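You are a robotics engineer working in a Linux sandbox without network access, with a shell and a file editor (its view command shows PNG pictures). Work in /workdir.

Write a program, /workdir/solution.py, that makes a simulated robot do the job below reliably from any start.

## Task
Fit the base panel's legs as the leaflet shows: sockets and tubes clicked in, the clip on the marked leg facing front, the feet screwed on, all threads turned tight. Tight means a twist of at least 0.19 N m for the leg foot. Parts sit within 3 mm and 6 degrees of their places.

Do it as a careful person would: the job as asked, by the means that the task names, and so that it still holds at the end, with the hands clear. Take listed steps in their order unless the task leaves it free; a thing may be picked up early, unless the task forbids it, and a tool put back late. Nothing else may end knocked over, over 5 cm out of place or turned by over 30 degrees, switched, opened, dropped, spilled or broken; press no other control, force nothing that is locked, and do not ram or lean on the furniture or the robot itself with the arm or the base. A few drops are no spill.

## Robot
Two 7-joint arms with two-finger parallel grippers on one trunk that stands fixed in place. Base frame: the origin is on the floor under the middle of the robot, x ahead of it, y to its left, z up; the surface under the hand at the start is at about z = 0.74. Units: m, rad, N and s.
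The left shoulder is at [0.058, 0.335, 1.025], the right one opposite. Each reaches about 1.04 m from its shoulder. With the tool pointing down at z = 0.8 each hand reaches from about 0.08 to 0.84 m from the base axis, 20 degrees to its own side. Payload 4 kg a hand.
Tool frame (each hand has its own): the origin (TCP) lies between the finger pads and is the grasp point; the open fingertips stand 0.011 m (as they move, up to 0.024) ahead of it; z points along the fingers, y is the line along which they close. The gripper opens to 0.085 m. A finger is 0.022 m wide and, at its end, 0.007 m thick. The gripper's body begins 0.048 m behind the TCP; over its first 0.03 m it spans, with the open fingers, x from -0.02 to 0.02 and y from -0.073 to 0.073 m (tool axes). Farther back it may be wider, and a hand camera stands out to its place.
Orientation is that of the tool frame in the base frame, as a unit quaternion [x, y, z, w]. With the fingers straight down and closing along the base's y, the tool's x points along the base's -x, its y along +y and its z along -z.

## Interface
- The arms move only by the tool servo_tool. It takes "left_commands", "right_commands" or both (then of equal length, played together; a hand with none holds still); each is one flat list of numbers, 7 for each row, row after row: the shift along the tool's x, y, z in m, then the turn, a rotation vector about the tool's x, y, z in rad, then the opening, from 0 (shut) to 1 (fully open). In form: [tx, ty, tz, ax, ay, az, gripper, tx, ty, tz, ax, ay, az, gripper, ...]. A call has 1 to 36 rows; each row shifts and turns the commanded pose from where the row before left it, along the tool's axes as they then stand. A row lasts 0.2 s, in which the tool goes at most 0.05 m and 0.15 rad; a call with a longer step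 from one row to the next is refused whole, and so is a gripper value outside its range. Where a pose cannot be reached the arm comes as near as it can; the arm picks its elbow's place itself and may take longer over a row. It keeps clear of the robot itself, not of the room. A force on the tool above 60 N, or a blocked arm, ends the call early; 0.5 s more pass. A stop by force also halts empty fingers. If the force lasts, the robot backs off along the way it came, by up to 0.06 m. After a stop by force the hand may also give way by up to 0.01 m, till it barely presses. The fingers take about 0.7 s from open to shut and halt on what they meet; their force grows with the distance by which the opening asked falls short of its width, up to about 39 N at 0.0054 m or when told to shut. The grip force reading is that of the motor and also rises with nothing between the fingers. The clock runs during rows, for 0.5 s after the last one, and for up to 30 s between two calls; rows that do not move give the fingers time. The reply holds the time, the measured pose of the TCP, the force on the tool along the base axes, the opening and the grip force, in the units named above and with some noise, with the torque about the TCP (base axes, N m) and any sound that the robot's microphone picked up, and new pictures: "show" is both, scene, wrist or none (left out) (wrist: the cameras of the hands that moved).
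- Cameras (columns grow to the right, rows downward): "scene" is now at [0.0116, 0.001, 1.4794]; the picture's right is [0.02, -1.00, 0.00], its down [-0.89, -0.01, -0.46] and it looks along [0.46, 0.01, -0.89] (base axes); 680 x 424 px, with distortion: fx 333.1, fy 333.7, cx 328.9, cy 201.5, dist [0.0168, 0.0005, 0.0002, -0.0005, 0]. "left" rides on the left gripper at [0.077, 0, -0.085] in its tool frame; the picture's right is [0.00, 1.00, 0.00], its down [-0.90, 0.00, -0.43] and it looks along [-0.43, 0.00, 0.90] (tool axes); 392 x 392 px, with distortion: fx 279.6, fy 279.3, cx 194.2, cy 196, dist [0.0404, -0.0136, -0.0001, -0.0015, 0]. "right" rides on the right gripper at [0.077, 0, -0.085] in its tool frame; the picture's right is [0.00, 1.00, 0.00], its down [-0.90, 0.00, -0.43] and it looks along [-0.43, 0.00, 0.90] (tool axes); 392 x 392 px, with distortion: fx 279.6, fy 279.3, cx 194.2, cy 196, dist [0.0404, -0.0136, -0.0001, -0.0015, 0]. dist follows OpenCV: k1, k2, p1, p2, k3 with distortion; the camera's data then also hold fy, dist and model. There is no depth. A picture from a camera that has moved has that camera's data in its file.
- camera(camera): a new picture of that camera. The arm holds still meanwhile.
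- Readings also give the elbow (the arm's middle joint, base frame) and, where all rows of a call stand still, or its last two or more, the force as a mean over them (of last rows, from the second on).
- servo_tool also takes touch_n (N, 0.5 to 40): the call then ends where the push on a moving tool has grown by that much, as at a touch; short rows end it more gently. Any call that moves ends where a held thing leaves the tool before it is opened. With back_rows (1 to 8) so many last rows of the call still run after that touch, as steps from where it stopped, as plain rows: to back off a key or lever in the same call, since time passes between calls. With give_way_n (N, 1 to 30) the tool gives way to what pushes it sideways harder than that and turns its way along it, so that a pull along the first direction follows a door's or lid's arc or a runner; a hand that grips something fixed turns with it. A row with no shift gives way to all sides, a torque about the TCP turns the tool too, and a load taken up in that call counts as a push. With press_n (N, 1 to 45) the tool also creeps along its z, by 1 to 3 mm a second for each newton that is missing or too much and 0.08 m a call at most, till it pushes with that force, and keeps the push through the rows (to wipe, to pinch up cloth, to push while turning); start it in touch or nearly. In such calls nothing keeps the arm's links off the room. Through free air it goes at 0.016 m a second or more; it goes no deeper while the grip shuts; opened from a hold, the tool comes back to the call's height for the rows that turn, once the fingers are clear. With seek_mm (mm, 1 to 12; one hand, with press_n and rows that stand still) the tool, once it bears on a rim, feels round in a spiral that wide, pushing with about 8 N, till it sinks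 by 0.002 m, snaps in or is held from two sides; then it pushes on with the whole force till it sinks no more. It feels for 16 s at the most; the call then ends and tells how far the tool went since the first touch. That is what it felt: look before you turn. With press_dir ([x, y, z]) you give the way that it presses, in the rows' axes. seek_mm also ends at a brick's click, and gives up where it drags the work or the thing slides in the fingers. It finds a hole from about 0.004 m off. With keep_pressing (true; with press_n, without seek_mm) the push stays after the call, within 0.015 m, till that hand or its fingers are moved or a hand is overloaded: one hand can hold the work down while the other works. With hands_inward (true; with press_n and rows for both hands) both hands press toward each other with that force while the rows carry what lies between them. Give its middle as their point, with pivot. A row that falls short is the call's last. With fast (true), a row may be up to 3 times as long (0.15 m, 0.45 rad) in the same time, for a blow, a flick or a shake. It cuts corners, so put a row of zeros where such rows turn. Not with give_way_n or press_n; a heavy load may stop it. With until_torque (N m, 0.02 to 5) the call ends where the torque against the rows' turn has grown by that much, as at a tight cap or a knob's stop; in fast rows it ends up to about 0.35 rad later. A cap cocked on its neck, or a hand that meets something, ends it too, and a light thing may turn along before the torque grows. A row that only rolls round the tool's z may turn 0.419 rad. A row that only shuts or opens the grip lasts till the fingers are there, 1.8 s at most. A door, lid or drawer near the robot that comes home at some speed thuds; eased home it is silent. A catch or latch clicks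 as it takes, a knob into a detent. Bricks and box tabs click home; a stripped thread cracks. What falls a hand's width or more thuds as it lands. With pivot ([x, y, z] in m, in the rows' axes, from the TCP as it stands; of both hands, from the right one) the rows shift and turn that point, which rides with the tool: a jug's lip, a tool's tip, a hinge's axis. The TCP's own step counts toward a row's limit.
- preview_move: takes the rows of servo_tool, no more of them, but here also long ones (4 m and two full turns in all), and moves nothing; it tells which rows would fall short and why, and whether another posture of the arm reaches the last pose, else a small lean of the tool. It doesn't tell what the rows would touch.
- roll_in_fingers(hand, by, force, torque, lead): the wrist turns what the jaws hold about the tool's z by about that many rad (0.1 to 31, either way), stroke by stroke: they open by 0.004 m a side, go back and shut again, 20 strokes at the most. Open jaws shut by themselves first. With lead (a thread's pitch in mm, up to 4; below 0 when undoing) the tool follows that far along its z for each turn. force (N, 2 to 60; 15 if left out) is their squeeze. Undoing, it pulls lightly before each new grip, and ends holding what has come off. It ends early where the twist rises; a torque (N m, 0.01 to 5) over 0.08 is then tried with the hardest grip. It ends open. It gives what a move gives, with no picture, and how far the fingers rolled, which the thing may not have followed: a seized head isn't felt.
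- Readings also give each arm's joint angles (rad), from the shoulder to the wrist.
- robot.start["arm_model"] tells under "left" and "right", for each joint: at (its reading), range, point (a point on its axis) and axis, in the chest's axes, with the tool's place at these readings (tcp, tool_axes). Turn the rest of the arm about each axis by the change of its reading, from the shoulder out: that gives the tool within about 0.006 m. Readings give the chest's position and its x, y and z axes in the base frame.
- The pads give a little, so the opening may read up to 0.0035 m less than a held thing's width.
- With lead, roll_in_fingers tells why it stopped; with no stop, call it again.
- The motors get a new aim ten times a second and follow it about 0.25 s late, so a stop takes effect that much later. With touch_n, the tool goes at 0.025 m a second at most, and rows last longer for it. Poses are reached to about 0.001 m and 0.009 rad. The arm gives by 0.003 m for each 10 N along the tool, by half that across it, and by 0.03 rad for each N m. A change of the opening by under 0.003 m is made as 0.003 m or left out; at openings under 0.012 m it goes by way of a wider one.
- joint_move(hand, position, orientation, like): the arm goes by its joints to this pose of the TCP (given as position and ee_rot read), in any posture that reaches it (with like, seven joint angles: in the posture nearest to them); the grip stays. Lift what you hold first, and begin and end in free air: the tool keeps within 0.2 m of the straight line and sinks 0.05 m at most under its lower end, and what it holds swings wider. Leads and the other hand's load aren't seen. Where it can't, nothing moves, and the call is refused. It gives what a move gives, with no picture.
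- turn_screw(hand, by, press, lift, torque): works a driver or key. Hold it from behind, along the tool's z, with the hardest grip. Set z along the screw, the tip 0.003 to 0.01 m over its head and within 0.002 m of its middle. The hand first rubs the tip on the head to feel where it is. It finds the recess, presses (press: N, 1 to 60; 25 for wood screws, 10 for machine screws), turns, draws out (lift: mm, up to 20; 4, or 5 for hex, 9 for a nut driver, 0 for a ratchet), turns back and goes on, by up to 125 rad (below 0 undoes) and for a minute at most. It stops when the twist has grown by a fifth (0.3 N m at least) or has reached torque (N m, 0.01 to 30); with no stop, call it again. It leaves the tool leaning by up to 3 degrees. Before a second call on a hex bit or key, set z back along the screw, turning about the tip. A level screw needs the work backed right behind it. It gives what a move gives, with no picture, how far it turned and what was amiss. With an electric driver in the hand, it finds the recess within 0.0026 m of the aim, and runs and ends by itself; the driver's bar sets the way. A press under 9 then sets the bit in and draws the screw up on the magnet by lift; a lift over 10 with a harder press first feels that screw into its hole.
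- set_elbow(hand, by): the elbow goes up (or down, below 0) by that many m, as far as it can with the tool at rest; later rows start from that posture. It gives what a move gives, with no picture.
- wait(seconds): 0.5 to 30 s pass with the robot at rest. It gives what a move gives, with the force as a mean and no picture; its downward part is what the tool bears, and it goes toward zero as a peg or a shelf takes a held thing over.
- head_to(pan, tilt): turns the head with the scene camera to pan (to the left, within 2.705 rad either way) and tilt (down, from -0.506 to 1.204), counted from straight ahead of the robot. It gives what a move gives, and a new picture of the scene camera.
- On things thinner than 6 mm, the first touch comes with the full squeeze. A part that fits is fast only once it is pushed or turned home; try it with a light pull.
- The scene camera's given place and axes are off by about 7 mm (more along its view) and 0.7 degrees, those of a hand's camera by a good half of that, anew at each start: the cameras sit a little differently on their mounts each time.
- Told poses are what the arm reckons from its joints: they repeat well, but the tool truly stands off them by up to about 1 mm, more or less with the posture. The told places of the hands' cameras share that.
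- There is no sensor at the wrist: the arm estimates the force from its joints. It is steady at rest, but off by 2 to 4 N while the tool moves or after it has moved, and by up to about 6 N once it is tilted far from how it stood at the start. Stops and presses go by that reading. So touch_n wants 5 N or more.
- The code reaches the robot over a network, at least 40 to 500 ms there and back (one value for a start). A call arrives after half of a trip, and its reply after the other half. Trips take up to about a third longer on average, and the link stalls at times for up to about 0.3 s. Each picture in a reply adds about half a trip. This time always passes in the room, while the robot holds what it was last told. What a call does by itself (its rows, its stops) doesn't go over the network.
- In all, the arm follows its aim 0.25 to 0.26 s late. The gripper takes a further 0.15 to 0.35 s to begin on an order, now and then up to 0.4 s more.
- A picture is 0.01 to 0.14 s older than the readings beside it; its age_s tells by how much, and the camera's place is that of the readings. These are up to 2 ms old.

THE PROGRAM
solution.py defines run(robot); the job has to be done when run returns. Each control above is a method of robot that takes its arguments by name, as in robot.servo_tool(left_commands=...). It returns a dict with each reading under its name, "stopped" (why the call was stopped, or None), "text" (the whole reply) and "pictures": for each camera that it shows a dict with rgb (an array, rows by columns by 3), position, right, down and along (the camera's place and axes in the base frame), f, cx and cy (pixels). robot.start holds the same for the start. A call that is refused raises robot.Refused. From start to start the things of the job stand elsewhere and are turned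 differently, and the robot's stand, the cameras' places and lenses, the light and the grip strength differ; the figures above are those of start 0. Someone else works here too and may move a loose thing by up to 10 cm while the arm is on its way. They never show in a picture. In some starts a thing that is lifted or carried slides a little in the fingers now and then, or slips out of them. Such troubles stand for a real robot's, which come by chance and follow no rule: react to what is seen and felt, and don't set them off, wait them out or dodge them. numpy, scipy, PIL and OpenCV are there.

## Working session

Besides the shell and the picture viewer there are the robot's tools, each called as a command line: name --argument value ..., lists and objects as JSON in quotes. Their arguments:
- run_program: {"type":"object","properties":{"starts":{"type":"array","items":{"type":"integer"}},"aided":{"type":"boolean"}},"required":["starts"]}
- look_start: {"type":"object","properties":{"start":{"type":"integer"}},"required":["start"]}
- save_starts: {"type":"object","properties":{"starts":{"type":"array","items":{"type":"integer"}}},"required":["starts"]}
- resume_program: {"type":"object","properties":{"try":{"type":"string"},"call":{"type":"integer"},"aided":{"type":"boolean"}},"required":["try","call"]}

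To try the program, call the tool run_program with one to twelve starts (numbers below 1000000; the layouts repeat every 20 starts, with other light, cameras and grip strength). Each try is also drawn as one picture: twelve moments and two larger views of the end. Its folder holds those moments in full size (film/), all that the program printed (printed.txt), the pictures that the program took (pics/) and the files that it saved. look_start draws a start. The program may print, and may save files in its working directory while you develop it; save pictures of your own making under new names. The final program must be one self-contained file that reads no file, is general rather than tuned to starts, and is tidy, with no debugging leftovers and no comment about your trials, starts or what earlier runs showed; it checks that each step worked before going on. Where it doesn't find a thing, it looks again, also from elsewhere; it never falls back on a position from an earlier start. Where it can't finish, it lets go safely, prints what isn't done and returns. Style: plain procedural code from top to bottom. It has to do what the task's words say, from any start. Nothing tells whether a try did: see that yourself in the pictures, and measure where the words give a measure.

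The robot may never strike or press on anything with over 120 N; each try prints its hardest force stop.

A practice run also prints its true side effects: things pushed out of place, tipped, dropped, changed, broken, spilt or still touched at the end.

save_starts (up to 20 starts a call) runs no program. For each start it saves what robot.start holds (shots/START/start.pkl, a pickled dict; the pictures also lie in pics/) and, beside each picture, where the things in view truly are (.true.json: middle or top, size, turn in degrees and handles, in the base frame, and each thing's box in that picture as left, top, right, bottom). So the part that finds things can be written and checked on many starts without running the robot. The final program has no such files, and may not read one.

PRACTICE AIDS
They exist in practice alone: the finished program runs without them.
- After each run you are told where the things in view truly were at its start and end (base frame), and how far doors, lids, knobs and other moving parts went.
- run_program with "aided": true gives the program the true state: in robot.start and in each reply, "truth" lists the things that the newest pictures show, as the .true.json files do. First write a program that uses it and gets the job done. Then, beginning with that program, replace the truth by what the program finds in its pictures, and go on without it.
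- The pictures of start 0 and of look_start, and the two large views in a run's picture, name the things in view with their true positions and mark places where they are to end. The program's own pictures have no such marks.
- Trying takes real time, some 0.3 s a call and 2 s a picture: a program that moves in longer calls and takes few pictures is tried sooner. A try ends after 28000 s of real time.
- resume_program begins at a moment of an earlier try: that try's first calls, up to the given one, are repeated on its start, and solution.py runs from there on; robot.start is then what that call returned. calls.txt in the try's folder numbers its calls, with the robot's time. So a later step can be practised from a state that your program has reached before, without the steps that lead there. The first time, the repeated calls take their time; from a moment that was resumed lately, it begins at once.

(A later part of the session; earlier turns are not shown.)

```bash
cd /workdir; cat src/a_base.py src/b_shapes.py src/f_reach.py
```

```text
"""Fits the legs of a base panel: sockets, tubes, clip and feet, in the leaflet's order.

Every part has its own frame, with the origin at the end that goes in first and z along its axis,
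pointing up once the part is fitted. Poses are 4 x 4 matrices in the base frame, lengths are in m.
"""
import itertools
from contextlib import suppress
from functools import partial

import cv2
import numpy as np
from numpy.lib.stride_tricks import sliding_window_view
from numpy.linalg import inv, norm
from scipy.ndimage import gaussian_filter1d, map_coordinates
from scipy.spatial.transform import Rotation

SIDE = {"left": 1, "right": -1}
UP = np.array([0.0, 0.0, 1.0])
DOWN = np.diag([-1.0, 1.0, -1.0])

# All that the program knows of the robot and the table; run() fills it.
state = {}


class Setback(Exception):
    """A step has not worked; the job goes on after a new look at the table."""


# ---------------------------------------------------------------- geometry

def unit(vector):
    vector = np.asarray(vector, float)
    return vector / np.maximum(norm(vector, axis=-1, keepdims=True), 1e-12)


def turn(vector):
    return Rotation.from_rotvec(vector).as_matrix()


def rotvec(matrix):
    return Rotation.from_matrix(matrix).as_rotvec()


def frame(rot=np.eye(3), pos=(0, 0, 0)):
    rot, pos = np.asarray(rot, float), np.asarray(pos, float)
    pose = np.zeros(np.broadcast_shapes(rot.shape[:-2], pos.shape[:-1]) + (4, 4))
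    pose[..., :3, :3], pose[..., :3, 3], pose[..., 3, 3] = rot, pos, 1
    return pose


def shift(x=0.0, y=0.0, z=0.0):
    return frame(pos=(x, y, z))


def spin(angle):
    return frame(turn(np.multiply.outer(angle, UP)))


def pitch(angle):
    return frame(turn(np.multiply.outer(angle, [0.0, 1.0, 0.0])))


def apply(pose, points):
    return np.asarray(points) @ np.swapaxes(pose[..., :3, :3], -1, -2) + pose[..., None, :3, 3]


def nudge(pose, step, centre):
    """The pose shifted by step[:3] and turned about the centre by step[3:]."""
    rot = cv2.Rodrigues(np.array(step[3:], float))[0]
    return frame(rot, centre + step[:3] - rot @ centre) @ pose


def heading(pose):
    return np.arctan2(pose[1, 0], pose[0, 0])


def tilt(pose):
    return np.arccos(np.clip(pose[2, 2], -1, 1))


def slant(tools):
    """How far the fingers point away from straight down."""
    return np.arccos(np.clip(-tools[..., 2, 2], -1, 1))


def apart(first, second):
    """The distance and the angle between two poses."""
    step = inv(first) @ second
    return norm(step[..., :3, 3], axis=-1), norm(rotvec(step[..., :3, :3]), axis=-1)


def wrap(angle, period=2 * np.pi):
    return (angle + period / 2) % period - period / 2


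def disc(radius, z, x=0.0, y=0.0):
    angle = np.linspace(0, 2 * np.pi, 48, endpoint=False)
    return np.c_[x + radius * np.cos(angle), y + radius * np.sin(angle), np.full(48, z)]


def lathe(*profile):
    return np.vstack([disc(radius, z) for radius, z in profile])


def block(xs, ys, zs):
    return np.array(list(itertools.product(xs, ys, zs)), float)


# ---------------------------------------------------------------- the things

PANEL_HALF = np.array([0.182, 0.14])
PANEL_THICKNESS = 0.018
LEGS = [np.array([x, y, 0.0]) for y in (0.09, -0.09) for x in (-0.135, 0.135)]
PEG_X = 0.016
ARROW = np.array([[-0.022, -0.11, 0], [0.022, -0.11, 0], [0, -0.134, 0]])
LABEL = block((-0.055, 0.055), (-0.01, 0.05), (0,))
PANEL_RIM = np.array([p for p in block(np.linspace(-1, 1, 9), np.linspace(-1, 1, 7), (0,)) if np.abs(p).max() == 1])

RIB = np.vstack([block((-half, half), (-0.001, 0.001), (z,)) for half, z in ((0.0335, 0.004), (0.021, 0.017))])
PEGS = [lathe((0.0047, -0.01), (0.0047, 0)) + (x, 0, 0) for x in (-PEG_X, PEG_X)]

# Each part as convex solids.
SOLIDS = {
    "socket": [block((-0.028, 0.028), (-0.028, 0.028), (0, 0.0038)), lathe((0.021, 0.004), (0.021, 0.027)),
               apply(spin(np.pi / 4), RIB), apply(spin(-np.pi / 4), RIB)] + PEGS,
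    "tube": [lathe((0.015, 0), (0.0161, 0.001), (0.0161, 0.099), (0.015, 0.1))],
    "clip": [lathe((0.0204, 0), (0.0204, 0.018)), block((-0.007, 0.007), (-0.037, -0.019), (0, 0.018)),
             block((-0.022, 0.022), (-0.0399, -0.0362), (0, 0.022))],
    "foot": [lathe((0.009, 0.0005), (0.0103, 0.003), (0.0103, 0.022)), lathe((0.0175, 0.022), (0.0175, 0.042)),
             lathe((0.017, 0.041), (0.029, 0.0438), (0.029, 0.047), (0.0285, 0.048))],
}
CLIP_BORE = 0.017
TINT = {"socket": "dark", "tube": "dark", "clip": "pale", "foot": "dark"}  # the picture layer that each part fills
MIDDLE = {"socket": (0, 0, 0.011), "tube": (0, 0, 0.05), "clip": (0, -0.008, 0.01), "foot": (0, 0, 0.03)}
SEAT_HEIGHT = {"socket": 0.0, "tube": 0.005, "clip": 0.028, "foot": 0.083}
ENTRY_HEIGHT = {"socket": 0.002, "tube": 0.002, "clip": 0.0, "foot": 0.016}  # over the seat, till it is made fast
THREAD_LEAD = 0.004 / (2 * np.pi)
COUNT = {"socket": 4, "tube": 4, "clip": 1, "foot": 4}

# The ways a part comes to rest: its roll and pitch, the headings that look different (degrees), and
# how readily that way is believed.
RESTS = {
    "socket": [(0, 0, range(0, 90, 10), 1), (180, 0, range(0, 90, 15), 0.85),
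               (105, 0, range(0, 360, 20), 0.85), (22, 0, range(0, 360, 20), 0.85)],
    "tube": [(0, 0, [0], 1), (0, 90, range(0, 180, 12), 1)],
    "clip": [(0, 0, range(0, 360, 15), 1)],
    "foot": [(0, 0, [0], 1), (0, 180, [0], 0.9), (0, 67, range(0, 360, 20), 1)],
}

BOARD_HALF = 0.078
BOARD_PITCH = 0.085
BOARD_HOLES = block((-0.5, 0.5), (-0.5, 0.5), (0,)) * BOARD_PITCH
LEAFLET_FACE = np.array([[x, y, z] for x, z in ((-0.0965, 0), (0, 0.265)) for y in (-0.21, 0.21)])


def faces_of(kind, pose=np.eye(4)):
    """What outlines a part in a picture: pairs of a picture layer and the solids that stand out in it."""
    if kind != "clip":
        return [("black", SOLIDS[kind])]
    if abs(pose[2, 2]) < 0.6:
        return [("pale", SOLIDS[kind])]
    pick = np.max if pose[2, 2] > 0 else np.min
    tops = [solid[solid[:, 2] == pick(solid[:, 2])] for solid in SOLIDS["clip"]]
    return [("white", tops), ("not white", [disc(CLIP_BORE, tops[0][0, 2])])]


def panel_faces():
    holes = [disc(0.005, 0, leg[0] + x, leg[1]) for leg in LEGS for x in (-PEG_X, PEG_X)]
    return [("white", [PANEL_RIM * np.r_[PANEL_HALF, 0]]), ("white", [LABEL]), ("not white", [ARROW]), ("black", holes)]


def fingertip(width):
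    """How far the fingertips stand ahead of the grasp point at this opening."""
    return np.interp(width, (0, 0.033, 0.042, 0.058, 0.072, 0.085), (0.024, 0.023, 0.022, 0.019, 0.0155, 0.011))


def finger_solids(width):
    y, z = width / 2, fingertip(width)
    pad = block((-0.011, 0.011), (y, y + 0.0075), (z - 0.0375, z))
    link = np.vstack([block((-0.008, 0.008), (y + 0.004, y + 0.009), (z - 0.006,)),
                      block((-0.0135, 0.0135), (y, y + 0.015), (z - 0.035,)),
                      block((-0.02, 0.02), (y - 0.004, y + 0.016), (z - 0.05,))])
    knuckle = np.vstack([block((-0.02, 0.02), (y, y + 0.016), (z - 0.04,)),
                         block((-0.02, 0.02), (0.012, y + 0.025), (-0.06,))])
    return [solid * (1, side, 1) for solid in (pad, link, knuckle) for side in (1, -1)]


# ---------------------------------------------------------------- reach and clearance

UPPER_ARM, FOREARM, HAND_LENGTH = 0.4215, 0.3145, 0.3095
NEAREST, FARTHEST = 0.25, 0.727
FULL_OPENING = 0.085
LENS, SIGHT = np.array([0.077, 0.0, -0.085]), np.array([-0.431, 0.0, 0.902])

# Balls (x, y, z, radius) that wrap a carried part.
WRAPS = {
    "socket": [(0, 0, 0.01, 0.023)] + [(x, y, 0.002, 0.012) for x in (-0.02, 0.02) for y in (-0.02, 0.02)],
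    "tube": [(0, 0, z, 0.018) for z in np.linspace(0.012, 0.088, 5)],
    "clip": [(0, 0, 0.009, 0.022), (-0.013, -0.036, 0.011, 0.014), (0.013, -0.036, 0.011, 0.014)],
    "foot": [(0, 0, 0.01, 0.012), (0, 0, 0.04, 0.03)],
}


def wrist_span(hand, tools):
    shoulder = state["chest"] + (0.058, 0.335 * SIDE[hand], 0)
    return tools[..., :3, 3] - HAND_LENGTH * tools[..., :3, 2] - shoulder


def posture(hand, tools, swivel=0.3):
    """Shoulder-to-wrist distance and the three wrist joints for tool poses, with the elbow up and swung out."""
    fingers, closing, span = tools[..., :3, 2], tools[..., :3, 1], wrist_span(hand, tools)
    reach = norm(span, axis=-1, keepdims=True)
    along = span / reach
    up = unit(UP - along * along[..., 2:])
    outward = np.cos(swivel) * up + np.sin(swivel) * SIDE[hand] * np.cross(up, along)
    ahead = np.clip((reach ** 2 + UPPER_ARM ** 2 - FOREARM ** 2) / (2 * reach), -UPPER_ARM, UPPER_ARM)
    forearm = unit(span - ahead * along - np.sqrt(UPPER_ARM ** 2 - ahead ** 2) * outward)
    elbow_hinge, wrist_hinge = np.cross(along, outward), unit(np.cross(fingers, forearm))

    def angle(a, b, axis):
        return np.arctan2((np.cross(a, b) * axis).sum(axis=-1), (a * b).sum(axis=-1))

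    bend = np.arccos(np.clip((forearm * fingers).sum(axis=-1), -1, 1))
    twist, roll = angle(elbow_hinge, wrist_hinge, forearm), SIDE[hand] * angle(wrist_hinge, closing, fingers)
    return reach[..., 0], twist, bend, roll


def burden(value, easy, limit):
    """0 up to the easy value, rising ever more steeply toward the limit, and infinite beyond it."""
    share = np.maximum((value - easy) / (limit - easy), 0)
    return np.where(share > 1, np.inf, share ** 2 + 2 * share ** 16)


def strain(hand, tools, any_roll=False):
    """How hard the tool poses are for the arm: 0 for easy, infinite for out of reach."""
    total = burden(wrist_span(hand, tools)[..., 0], 0.16, 0.08)
    for swivel in (0.1, 0.45):
        reach, twist, bend, roll = posture(hand, tools, swivel)
        total = total + 0.5 * (burden(reach, 0.69, FARTHEST + 0.001) + burden(reach, 0.28, NEAREST - 0.001)
                               + burden(bend, 1.8, 2.0) + burden(bend, 0.4, 0.12) + burden(np.abs(twist), 1.5, 2.5)
                               + (0 if any_roll else burden(np.abs(roll), 2.3, 2.9)))
    return total


def hand_balls(width, held=None):
    """Balls (x, y, z, radius) in the tool's frame that wrap the hand, the wrist, the cameras and a held part."""
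    y, tip = width / 2, fingertip(width)
    half = [(x, y + 0.00375, tip - z, 0.00375) for x in (-0.0078, 0, 0.0078) for z in (0.0034, 0.013, 0.023, 0.033)]
    half += [(0, y + 0.008, tip - 0.018, 0.007), (0, 0.03, -0.085, 0.028), (0.058, 0.025, -0.17, 0.028)]
    half += [(side * x, *rest) for side in (-1, 1) for x, *rest in (
        (0.006, y + 0.011, tip - 0.032, 0.009), (0.008, y + 0.015, tip - 0.048, 0.013),
        (0.006, 0.6 * y + 0.03, -0.06, 0.017), (0.008, 0.022, -0.056, 0.013), (0.008, 0.007, -0.056, 0.013))]
    middle = [(0, 0, -0.105, 0.04), (0, 0, -0.14, 0.047), (0, 0, -0.19, 0.048), (0, 0, -0.24, 0.05), (0, 0, -0.3, 0.06),
              (0.085, 0, -0.098, 0.024), (0.055, 0, -0.12, 0.022)]
    balls = np.vstack([half, np.array(half) * (1, -1, 1, 1), middle])
    if held is not None:
        wrap_balls = np.array(WRAPS[held["kind"]], float)
        balls = np.vstack([balls, np.c_[apply(held["grip"], wrap_balls[:, :3]), wrap_balls[:, 3]]])
    return balls


def part_obstacles(part):
    """A part as boxes and cylinders; a socket's ribs and pegs are left out."""
    things = []
    for solid in SOLIDS[part["kind"]][:2 if part["kind"] == "socket" else None]:
        low, high = solid.min(axis=0), solid.max(axis=0)
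        things.append(dict(pose=part["pose"] @ shift(*(low + high) / 2), half=(high - low) / 2, round=len(solid) > 8))
    return things


def obstacles(parts=None):
    """All that stands on the table, with these parts (the known ones by default), and the table itself."""
    table = dict(pose=shift(z=state["table"] - 1), half=np.array([5.0, 5.0, 1.0]))
    parts = known_parts() if parts is None else parts
    return [table, panel_box()] + state["boards"] + state["furniture"] + [o for p in parts for o in part_obstacles(p)]


def clearance(balls, tools, things):
    """For each tool pose, the least gap between the balls and the things; gaps over 0.06 m count as 0.06 m."""
    points = apply(tools, balls[:, :3]).astype(np.float32)
    least = np.full(points.shape[:-1], 0.06, np.float32)
    for thing in things:
        middle = thing["pose"][:3, 3].astype(np.float32)
        near = ((points - middle) ** 2).sum(axis=-1) < (norm(thing["half"]) + 0.12) ** 2
        local = np.abs(apply(inv(thing["pose"]), points[near]))
        if thing.get("round"):
            excess = np.c_[np.hypot(local[:, 0], local[:, 1]), local[:, 2]] - thing["half"][1:]
        else:
            excess = local - thing["half"]
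        gap = norm(np.maximum(excess, 0), axis=1) + np.minimum(excess.max(axis=1), 0)
        least[near] = np.minimum(least[near], gap - np.broadcast_to(balls[:, 3], near.shape)[near])
    return least.min(axis=-1)


def share_in_sight(tools, points, balls):
    """For each tool pose, the share of the points that its camera has in the picture and that no ball hides."""
    rays, centres = apply(inv(tools), points) - LENS, balls[:, :3] - LENS
    along = unit(rays) @ centres.T
    hidden = (along > 0.03) & (along < norm(rays, axis=-1)[..., None])
    hidden &= (centres ** 2).sum(axis=1) - along ** 2 < balls[:, 3] ** 2
    return ((unit(rays) @ SIGHT > np.cos(0.56)) & ~hidden.any(axis=-1)).mean(axis=-1)


def lean_and_twist(pose):
    """A tool's orientation as a lean away from straight down after a twist about the vertical."""
    lean = unit(np.cross(-UP, pose[:3, 2])) * slant(pose)
    return lean, heading(turn(-lean) @ pose[:3, :3] @ DOWN)


def glide(start, end, turns=0, step=0.035):
    """Poses from one (left out) to another, with that many extra turns about the vertical."""
    (lean0, twist0), (lean1, twist1) = lean_and_twist(start), lean_and_twist(end)
    twist = wrap(twist1 - twist0) + 2 * np.pi * turns
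    count = max(norm((end - start)[:3, 3]) / step, (abs(twist) + norm(lean1 - lean0)) / 0.14)
    share = np.linspace(0, 1, int(count) + 2)[1:, None]
    return frame(turn(lean0 + share * (lean1 - lean0)) @ turn(UP * (twist0 + share * twist)) @ DOWN,
                 start[:3, 3] + share * (end - start)[:3, 3])


def within_reach(hand, tools):
    """The tool poses, moved level toward or away from the shoulder where they lie out of reach."""
    span = wrist_span(hand, tools)
    level = norm(span[:, :2], axis=1)
    limits = [np.sqrt(np.maximum(limit ** 2 - span[:, 2] ** 2, 0.03)) for limit in (NEAREST, FARTHEST)]
    tools = tools.copy()
    tools[:, :2, 3] += span[:, :2] * (np.clip(level, *limits) / level - 1)[:, None]
    return tools


def find_route(hand, start, goal, roll, balls):
    """The easiest free way for the tool: straight, or up, across and down, if need be by an easy posture."""
    things = obstacles()
    margin = min(0.015, clearance(balls, np.array([start, goal]), things).min() - 0.003)
    top, best = max(start[2, 3], goal[2, 3]), (np.inf, None)
    heights = [None] + [top + rise for rise in (0, 0.04, 0.08, 0.13, 0.2)]
    for by_hub, height in itertools.product((False, True), heights):
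        ends = [end if height is None else shift(z=height - end[2, 3]) @ end for end in (start, goal)]
        for turns in (0, -1, 1):
            across = glide(*ends, turns)
            if by_hub:
                hub = shift(0.42, 0.2 * SIDE[hand], across[len(across) // 2, 2, 3])
                hub = hub @ spin(lean_and_twist(across[len(across) // 2])[1]) @ frame(DOWN)
                across = np.concatenate([glide(ends[0], hub), glide(hub, ends[1])])
            path = np.concatenate([glide(start, ends[0]), ends[:1], across, ends[1:], glide(ends[1], goal)])
            path = np.concatenate([within_reach(hand, path[:-1]), [goal]])
            rolls = np.unwrap(posture(hand, np.concatenate([[start], path]))[3])
            rolls += roll - rolls[0] - wrap(roll - rolls[0])
            cost = 0.02 * len(path) + np.minimum(strain(hand, path, any_roll=True), 6).max()
            cost += 30 * max(np.abs(rolls[3:]).max() - max(2.8, abs(rolls[0])), 0)
            if cost < best[0] and abs(rolls[-1]) < np.pi:
                gaps = clearance(balls, path, things)
                cost += ramp(gaps, 0.035, 0.015).sum() * 0.05
                if cost < best[0] and gaps.min() > margin:
                    best = (cost, path)
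    return best[1] if best[0] < 12 else None
```

```bash
cd /workdir; cat src/h_move.py src/j_act.py
```

```text
# ---------------------------------------------------------------- moving; one hand works while the other is parked

# Stations high over the table for the left hand: x, y, the twist in degrees, and the arm's posture there.
READY = (0.42, 0.32, 70, [-0.39, 0.66, -1.0, 1.43, 0.56, 1.35, 1.3])
PARKED = (0.27, 0.62, 120, [-1.3, 0.1, -0.4, 1.75, 0.0, 1.3, 1.7])
SAFE_HEIGHT = 1.08


def call(control, **arguments):
    robot = state["robot"]
    try:
        reply = getattr(robot, control)(**arguments)
    except robot.Refused as refusal:
        raise Setback(f"{control} was refused ({refusal})") from None
    state["reading"].update(reply)
    state["clicked"] |= "heard: snap" in reply["text"]
    held = state["held"]
    if held and ("left the tool" in (reply.get("stopped") or "")
                 or state["reading"][held["hand"] + "_grip_width"] < held["width"] - 0.015):
        state.update(held=None, aim=tool_pose() if state["hand"] else None)
        raise Setback(f"the {held['kind']} has slipped out of the fingers")
    return reply


def reading(name):
    return np.asarray(state["reading"][f"{state['hand']}_{name}"])


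def tool_pose():
    return frame(Rotation.from_quat(reading("ee_rot")).as_matrix(), reading("position"))


def balls_now():
    return hand_balls(state["held"]["width"] if state["held"] else state["opening"], state["held"])


def aim_after(asked, stopped):
    """The pose that the next rows start from. Friction leaves the measured orientation off it by a little."""
    tool = tool_pose()
    lag = rotvec(asked[:3, :3].T @ tool[:3, :3])
    reset = norm(lag) > 0.02 or "measured one" in (stopped or "")
    return frame(asked[:3, :3] @ turn(lag * (1 if reset else 0.15)), tool[:3, 3])


def play(poses, **options):
    """Leads the tool through the poses, a row each. Returns why it stopped early, or None."""
    for first in range(0, len(poses), 36):
        chain = np.concatenate([[state["aim"]], poses[first:first + 36]])
        steps = inv(chain[:-1]) @ chain[1:]
        rows = np.c_[steps[:, :3, 3], rotvec(steps[:, :3, :3]), np.full(len(steps), state["opening"] / FULL_OPENING)]
        stopped = call("servo_tool", **{state["hand"] + "_commands": rows.ravel().tolist()}, **options)["stopped"]
        state["aim"] = aim_after(chain[-1], stopped)
        if stopped:
            return stopped
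    return None


def set_grip(width):
    state["opening"] = min(width, FULL_OPENING)
    play([state["aim"]])


def slide(goal, step=0.025, **options):
    """Moves the tool straight to the goal and lets it come to rest. Returns why it stopped early, or None."""
    return play(np.concatenate([glide(state["aim"], goal, step=step), [goal]]), **options)


def lift(height, step=0.025):
    slide(within_reach(state["hand"], np.array([shift(z=height) @ state["aim"]]))[0], step)


def go(goal):
    """Takes the tool to the goal through free air."""
    for _ in range(3):
        route = find_route(state["hand"], state["aim"], goal, reading("joint angles")[6], balls_now())
        if route is None:
            raise Setback("there is no free way for the hand")
        legs = zip([state["aim"], *route], [*route, goal])
        if "force" in (play(np.concatenate([glide(start, end, step=0.048) for start, end in legs])) or ""):
            raise Setback("the hand has bumped into something")
        distance, angle = apart(goal, tool_pose())
        if distance < 0.006 and angle < 0.03:
            return
    raise Setback("the hand has fallen short of its goal")


def easiest(tools, costs, balls):
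    """The cheapest of these tool poses among those that are in reach and in free air."""
    costs = costs + strain(state["hand"], tools) + burden(clearance(balls, tools, obstacles()), 0.03, 0.008)
    if not np.isfinite(costs.min()):
        raise Setback("the hand has no room there")
    return tools[costs.argmin()]


def station_pose(station):
    (x, y, twist, _), side = station, SIDE[state["hand"]]
    return shift(x, y * side, SAFE_HEIGHT) @ spin(np.radians(twist) * side) @ frame(DOWN)


def swing_to(station):
    """Takes the arm to a station by its joints, which also sets its elbow right."""
    tool = station_pose(station)
    call("joint_move", hand=state["hand"], position=tool[:3, 3].tolist(),
         orientation=Rotation.from_matrix(tool[:3, :3]).as_quat().tolist(), like=station[3])
    state["aim"] = aim_after(tool, None)


def withdraw():
    """Takes the working hand up and away from the things on the table."""
    try:
        go(station_pose(READY))
    except Setback:
        lift(max(SAFE_HEIGHT - state["aim"][2, 3], 0))


def park():
    """Takes the working hand, if there is one, out of the way to the robot's side."""
    if state["hand"]:
        withdraw()
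        swing_to(PARKED)
        state["hand"] = None


def use_hand(hand):
    """Makes this the working hand; unless it holds a part, it opens as it moves."""
    if hand != state["hand"]:
        park()
        state["hand"] = hand
        swing_to(READY)
    elif reading("joint angles")[1] < 0:
        withdraw()
        swing_to(READY)
    if not state["held"]:
        state["opening"] = FULL_OPENING
# ---------------------------------------------------------------- taking and putting down

def shut_on(held):
    set_grip(0)
    if abs(reading("grip_width") - held["width"]) > 0.004:
        set_grip(held["width"] + held["spare"])
        raise Setback(f"the fingers have missed the {held['kind']}")
    state["held"] = held


def close_on(kind, grasp):
    """Comes down on a part from above its grasp pose and shuts the fingers on it."""
    if np.dot((1, 0.05), apart(shift(z=APPROACH) @ grasp["tool"], state["aim"])) > 0.015:
        go(shift(z=APPROACH) @ grasp["tool"])
    set_grip(grasp["width"] + grasp["spare"])
    slide(shift(z=0.045) @ grasp["tool"])
    slide(shift(z=0.03) @ grasp["tool"])
    if slide(grasp["tool"], 0.005, touch_n=8) and apart(grasp["tool"], tool_pose())[0] > 0.004:
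        raise Setback(f"the fingers have met something on their way to the {kind}")
    shut_on(dict(grasp, kind=kind))
    state["held"]["grip"] = inv(tool_pose()) @ grasp["tool"] @ grasp["grip"]


def let_go():
    width, state["held"] = state["held"]["width"], None
    set_grip(width + SPARE_OPENING)


def take(part, legs, grasp):
    """Looks at a part from the side and from above, lifts it and sees how it sits in the fingers."""
    def regrasp(near):
        found = choose_grasp(part, legs, [state["hand"]], near)
        if found is None:
            raise Setback(f"the {kind} can't be gripped where it is")
        return found

    kind = part["kind"]
    use_hand(grasp["hand"])
    if kind == "tube" and np.sin(tilt(part["pose"])) > 0.7:
        axis = np.arctan2(part["pose"][1, 2], part["pose"][0, 2])
        views = looks_at([(middle_of(part), (axis, axis + np.pi), 45, 0.24)])
    else:
        views = looks_at([(middle_of(part), lean_and_twist(grasp["tool"])[1] + np.radians((-80, 80)), 30)])
    views = views or [look_at(middle_of(part), np.radians(np.arange(0, 360, 45)))]
    part = locate(part, views)
    if kind == "tube" and not way_round(views[0], part):
        views += looks_at([(middle_of(part), lean_and_twist(state["aim"])[1] + np.pi, 45, 0.24)])
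        part = locate(part, views)
    grasp = regrasp(None)
    go(shift(z=APPROACH) @ grasp["tool"])
    views.append(look())
    part = locate(part, views)
    grasp = regrasp(grasp["tool"])
    close_on(kind, grasp)
    state["loose"] = [other for other in state["loose"] if other is not part]
    lift(0.1 if kind == "socket" else APPROACH, 0.015)
    view = look()
    see_grip(view)
    if kind == "socket" and tilt(part["pose"]) < 0.1:
        see_pegs(view, part["pose"])


def put_down():
    """Lays the held part on a free spot, as upright and as handy for the next grasp as may be."""
    held, others = state["held"], known_parts()
    poses, costs = restings(held["kind"], held, free_spots(state["hand"], others), others)
    if not np.isfinite(costs.min()):
        raise Setback(f"there is no place to put the {held['kind']} down")
    pose = poses[costs.argmin()]
    tool = pose @ inv(held["grip"])
    go(shift(z=0.04) @ tool)
    slide(shift(z=0.012) @ tool)
    slide(shift(z=-0.004) @ tool, 0.003, touch_n=6)
    state["loose"].append(dict(kind=held["kind"], pose=pose, merit=1, odds=1, views=0, examined=tilt(pose) < 0.01))
    let_go()
    lift(APPROACH)


def lay_aside(part):
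    """Lifts a part that has just been seen and puts it down elsewhere."""
    grasp = choose_grasp(part, [], list(SIDE))
    if grasp is None:
        raise Setback(f"the {part['kind']} can't be laid aside")
    use_hand(grasp["hand"])
    close_on(part["kind"], grasp)
    lift(APPROACH, 0.015)
    see_grip(look())
    put_down()


# ---------------------------------------------------------------- setting parts on their legs

# Between which heights over its seat a part seems to stand when it has found its way in.
ENTERED = {"socket": (-0.01, 0.006), "tube": (-0.01, 0.012), "clip": (-0.01, 0.05), "foot": (0.005, 0.019)}


def height_over(home):
    return (tool_pose() @ state["held"]["grip"])[2, 3] - home[2, 3]


def press(force, rows, **options):
    """Pushes the held part straight down with this force."""
    play([state["aim"]] * rows, press_n=force, press_dir=(state["aim"][:3, :3].T @ -UP).tolist(), **options)


def hover(leg, twist):
    """Brings the held part above and beside its leg, to where the hand's camera sees past it."""
    kind = state["held"]["kind"]
    mouth = shift(z=MOUTH_HEIGHT[kind]) @ seat(kind, leg)
    tool = mouth @ spin(twist) @ inv(state["held"]["grip"])
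    ahead = unit(tool[:3, 0] * (1, 1, 0))
    offsets = block((-0.05, -0.03, 0, 0.04), (0, -0.05, 0.05), (0.03, 0.05, 0.08, 0.12))
    tools = frame(pos=offsets @ [ahead, np.cross(UP, ahead), UP]) @ tool
    marks = np.vstack([apply(mouth, disc(0.022, 0)), apply(seat("socket", leg), disc(0.035, 0))])[::3]
    go(easiest(tools, 8 * norm(offsets, axis=1) - 4 * share_in_sight(tools, marks, balls_now()), balls_now()))


def is_in(home):
    low, high = ENTERED[state["held"]["kind"]]
    return state["clicked"] or low < height_over(home) < high


def lower(home, tool):
    """Lowers the held part onto its seat from just over the mouth, with a light push if it catches on the rim."""
    kind = state["held"]["kind"]
    lowest = shift(z=CLIP_DROP if kind == "clip" else -0.003) @ tool
    slide(shift(z=MOUTH_HEIGHT[kind] + 0.005) @ tool)
    slide(lowest, 0.0015 if kind == "foot" else 0.003, touch_n=7)
    if not is_in(home):
        press(12, 6)
    if kind == "clip" and CLIP_DROP + 0.003 < height_over(home) < MOUTH_HEIGHT[kind] - 0.004:
        slide(shift(z=lowest[2, 3] - state["aim"][2, 3]) @ state["aim"], 0.003, touch_n=12)


def set_in(leg, twist, feel_round):
    """Sets the held part on its leg, turned by the twist. Returns whether it has found its way in.

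    A part that catches is aimed anew if it has slid in the fingers or the panel has moved.
    """
    held, tried = state["held"], None
    kind, mouth = held["kind"], MOUTH_HEIGHT[held["kind"]]
    for _ in range(3):
        hover(leg, twist)
        view = look()
        see_grip(view)
        home = see_seat(view, kind, leg)
        tool = home @ spin(twist) @ inv(held["grip"])
        if tried is not None and np.dot((1, 0.03), apart(tried, tool)) < 0.002:
            break
        go(shift(z=mouth + 0.016) @ tool)
        state["clicked"], tried = False, tool
        lower(home, tool)
        if feel_round and not is_in(home):
            press(12, 6, seek_mm=3)
        if is_in(home):
            return True
        lift(mouth + HOVER - height_over(home), 0.01)
    return False


def bring_to_leg(legs):
    """Sets the held part on the handiest of these legs, or puts it down if it can't go to any as it is held."""
    held = state["held"]
    kind = held["kind"]
    for attempt in range(5):
        if kind == "socket" and attempt:
            held["grip"] = held["grip"] @ spin(np.pi / 2)  # its hidden pegs may stand the other way
        cost, leg, twist = min((cost + 0.5 * (leg != held["leg"]), leg, twist)
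                               for leg in legs for twist, cost in zip(*fittings(kind, leg, held)))
        if held["leg"] is None or not np.isfinite(cost):
            put_down()
            return
        held["leg"] = leg
        if set_in(leg, twist, feel_round=attempt > 1):
            state["fitted"][kind, leg], state["pending"] = shift(z=ENTRY_HEIGHT[kind]), (kind, leg)
            return
    raise Setback(f"the {kind} does not go in")


def see_standing(kind, leg, view=None):
    """The offset from its seat in which the part stands on this leg, in this view or else in views from its sides.

    A part that is gone counts as loose again.
    """
    offset = None if view is None else standing(view, kind, leg)
    for x, y, _ in LEGS[leg] * [(-1, 0, 0), (0, -1, 0), (1, 0, 0)]:  # the first two have the panel behind the part
        middle, bearing = apply(seat(kind, leg), [MIDDLE[kind]])[0], heading(state["panel"]) + np.arctan2(y, x)
        for view in looks_at([(middle, bearing, 35)] if offset is None else []):
            track_panel(view)
            offset = standing(view, kind, leg)
    if offset is None:
        del state["fitted"][kind, leg]
        state["pending"] = None
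        raise Setback(f"the {kind} is not on its leg")
    return offset


def grip_standing(kind, leg):
    """Takes hold of the part that stands on this leg; of any but the clip with the fingers straight down."""
    part = dict(kind=kind, pose=seat(kind, leg) @ state["fitted"][kind, leg])
    others = [other for other in known_parts() if (other["kind"], other.get("leg")) != (kind, leg)]
    options = [grasp for grasp in grasps(part, SIDE, others)
               if kind == "clip" or (grasp["fits"] and slant(grasp["tool"]) < 0.02)]
    if not options:
        raise Setback(f"the {kind} can't be gripped on its leg")
    for grasp in options:
        grasp["cost"] += (grasp["hand"] != state["hand"]) + 0.05 * apart(state["aim"], grasp["tool"])[1]
        grasp["cost"] += min(fittings(kind, leg, grasp)[1].min(), 8) if kind == "clip" else 0
    grasp = min(options, key=lambda grasp: grasp["cost"])
    use_hand(grasp["hand"])
    go(shift(z=APPROACH) @ grasp["tool"])
    view = look()
    home = see_seat(view, kind, leg)
    offset = see_standing(kind, leg, view)
    if kind == "clip" or abs(offset - state["fitted"][kind, leg])[2, 3] > 0.003:
        state["fitted"][kind, leg] = offset
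    if kind == "tube" and way_round(view, dict(part, pose=home @ offset)) < 0:
        del state["fitted"][kind, leg]
        state["pending"] = None
        lay_aside(dict(part, pose=turned_over(part)))
        raise Setback("the tube stood upside down in its socket")
    close_on(kind, dict(grasp, tool=home @ state["fitted"][kind, leg] @ inv(grasp["grip"])))


# ---------------------------------------------------------------- making parts fast

TIGHT = 0.5  # N m; 0.19 are asked for, and the reading may be off by 0.3
SLOW_TURN = 2.6  # the last part of the thread, in rad, is turned slowly


def click_home():
    """Presses the held part down, harder and harder, till it is heard to click."""
    for force in (30, 45):
        if not state["clicked"]:
            press(force, 10)
    if not state["clicked"]:
        slide(shift(z=-0.003) @ state["aim"], 0.001)
    press(3, 10)
    if not state["clicked"]:
        raise Setback(f"the {state['held']['kind']} has not clicked in")


def wrist_roll():
    return SIDE[state["hand"]] * reading("joint angles")[6]


def roll_room(direction, limit):
    """How far the hand can roll about the leg till its wrist is at this limit or the furniture is in the way."""
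    angles = np.arange(0, 1.08 * (limit - direction * wrist_roll()), 0.05)
    blocked = clearance(hand_balls(FULL_OPENING), state["aim"] @ spin(direction * angles), state["furniture"]) < 0.008
    return max(angles[~np.maximum.accumulate(blocked)], default=0.0)


def roll_tool(angle, step, **options):
    """Rolls the tool clockwise, following the thread if it holds the foot. Returns why it stopped early, or None."""
    angles = np.linspace(0, angle, int(abs(angle) / step) + 2)[1:]
    lead = np.outer(angles * THREAD_LEAD * bool(state["held"]), UP)
    return play(state["aim"] @ spin(angles) @ frame(pos=lead), **options)


def feels_tight(idle):
    """Turns on in tiny steps and tells whether the twist climbs, or stays, well over its idle reading."""
    twists = [0.0] * 3
    for _ in range(7):
        play([state["aim"] @ spin(0.012)])
        twists.append(reading("moment")[2] - idle)
        if twists[-1] > TIGHT + 0.2 or min(twists[-4:]) > TIGHT:
            return True
    return False


def screw_home(leg):
    """Turns the held foot in, stroke by stroke and slowly at the end, till it is tight."""
    held, idle = state["held"], [reading("moment")[2]]
    to_go = state["fitted"]["foot", leg][2, 3] / THREAD_LEAD
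    for _ in range(60):
        fast = to_go > SLOW_TURN + 0.1
        limit = 2.3 if fast else 1.7
        if roll_room(1, limit) < (1.0 if fast else 0.3):
            let_go()
            roll_tool(-roll_room(-1, limit), 0.4)
            shut_on(held)
        angle, before = min(roll_room(1, limit), to_go - SLOW_TURN if fast else 0.5), wrist_roll()
        if fast:
            stopped = roll_tool(angle, 0.14, until_torque=0.9)
        else:
            stopped = roll_tool(angle, 0.015, until_torque=0.45, press_n=8)
        to_go -= wrist_roll() - before if stopped else angle
        state["fitted"]["foot", leg] = shift(z=max(to_go, 0) * THREAD_LEAD)
        if (stopped or reading("moment")[2] - np.median(idle) > TIGHT) and feels_tight(np.median(idle)):
            if to_go < 2 * np.pi:
                return
            roll_tool(before - wrist_roll() - 0.3, 0.1)
            raise Setback("the foot has jammed in its thread")
        idle.append(reading("moment")[2])
    raise Setback("the foot has not come tight")


def turn_clip(leg):
    """Turns the held clip about its leg toward the front and takes it down, as far as the hand is free to go."""
    held, offset = state["held"], state["fitted"]["clip", leg]
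    shares = np.linspace(0, 1, 3 + int(abs(heading(offset)) / 0.05 + abs(offset[2, 3]) / 0.002))
    steps = frame(pos=-np.outer(shares * offset[2, 3], UP)) @ spin(-shares * heading(offset))
    tools = state["aim"] @ held["grip"] @ steps @ inv(held["grip"])
    things = obstacles([part for part in known_parts() if part.get("leg") != leg])[2:]
    free = np.isfinite(placing_costs(state["hand"], tools, held["width"], APPROACH, things))
    play(tools[np.logical_and.accumulate(free)], touch_n=7)


def check_clip(tolerance):
    """Looks whether the clip, which sits loosely on its leg, is down on its socket and faces the front."""
    leg = state["marked"]
    state["pending"] = ("clip", leg)
    use_hand("left" if seat("clip", leg)[1, 3] > 0 else "right")
    offset = state["fitted"]["clip", leg] = see_standing("clip", leg)
    if offset[2, 3] > 0.005 or abs(heading(offset)) > tolerance:
        raise Setback("the clip is not home")
    state["pending"] = None


def check_foot(view, leg):
    """Sees whether the foot that has come tight is down on its tube."""
    offset = standing(view, "foot", leg)
    if offset is not None and offset[2, 3] > 0.004:
        state["fitted"]["foot", leg], state["pending"] = offset, ("foot", leg)
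        raise Setback("the foot is not home")


def make_fast(kind, leg):
    """Brings the part that stands on this leg home, lets go of it and looks at the result."""
    askew = {"clip": np.inf, "foot": 0.05}.get(kind, 0.25)
    if state["held"] and slant(state["aim"]) > askew and not state["clicked"]:
        let_go()
        lift(APPROACH)
    if not state["held"]:
        grip_standing(kind, leg)
    if kind == "foot":
        screw_home(leg)
    elif kind == "clip":
        turn_clip(leg)
    else:
        click_home()
    state["fitted"][kind, leg] = np.eye(4)
    state.update(pending=(kind, leg) if kind == "clip" else None, clicked=False)
    let_go()
    lift(APPROACH + 0.02)
    if kind == "clip":
        check_clip(0.045)
        return
    view = look()
    track_panel(view)
    if kind == "foot":
        check_foot(view, leg)
```

```bash
cd /workdir; ls runs/036_start114; cat runs/036_start114/printed.txt; sed -n 255,320p runs/036_start114/calls.txt | cut -c1-200
```

```text
calls.txt
film
film.png
pics
printed.txt
solution.py
Setback: the socket has slipped out of the fingers.
Setback: the tube has not clicked in.
Setback: the tube is not on its leg.
Setback: the tube is not where it was.
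Setback: no tube is in sight and in reach.
Setback: no tube is in sight and in reach.
Setback: no tube is in sight and in reach.
Setback: no tube is in sight and in reach.
Setback: no tube is in sight and in reach.
Setback: no tube is in sight and in reach.
Setback: no tube is in sight and in reach.
Setback: no tube is in sight and in reach.
Setback: no tube is in sight and in reach.
Setback: no tube is in sight and in reach.
Not fitted: 1 x tube, 1 x clip, 4 x foot.
255 620.5 s servo_tool
256 621.4 s servo_tool
257 623.6 s servo_tool
258 625.6 s servo_tool
259 627.4 s servo_tool
260 627.4 s camera
261 633.9 s servo_tool
262 634.0 s camera
263 636.3 s servo_tool
264 637.3 s servo_tool
265 640.3 s servo_tool
266 641.5 s servo_tool
267 642.9 s servo_tool
268 647.7 s servo_tool
269 647.8 s camera
270 649.6 s servo_tool
271 650.8 s servo_tool
272 651.8 s servo_tool
273 654.0 s servo_tool
274 655.7 s servo_tool
275 658.3 s servo_tool
276 660.9 s servo_tool
277 662.1 s servo_tool
278 663.7 s servo_tool
279 663.8 s camera
280 677.5 s servo_tool
281 677.6 s camera
282 681.2 s servo_tool
283 681.2 s camera
284 683.9 s servo_tool
285 685.1 s servo_tool
286 686.1 s servo_tool
287 688.3 s servo_tool
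288 690.3 s servo_tool
289 692.1 s servo_tool
290 692.2 s camera
291 699.0 s servo_tool
292 700.9 s servo_tool
293 700.9 s camera
294 703.1 s servo_tool
295 705.4 s servo_tool
296 706.4 s servo_tool
297 708.0 s servo_tool
298 709.8 s servo_tool
299 711.2 s servo_tool
300 713.5 s servo_tool
301 713.6 s camera
302 716.1 s servo_tool
303 716.2 s camera
304 718.6 s servo_tool
305 719.6 s servo_tool
306 721.3 s servo_tool
307 723.1 s servo_tool
308 724.5 s servo_tool
309 726.8 s servo_tool
310 726.8 s camera
311 729.4 s servo_tool
312 729.5 s camera
313 732.0 s servo_tool
314 733.0 s servo_tool
315 734.6 s servo_tool
316 736.4 s servo_tool
317 745.2 s servo_tool
318 747.8 s servo_tool
319 750.4 s servo_tool
320 752.0 s servo_tool
```

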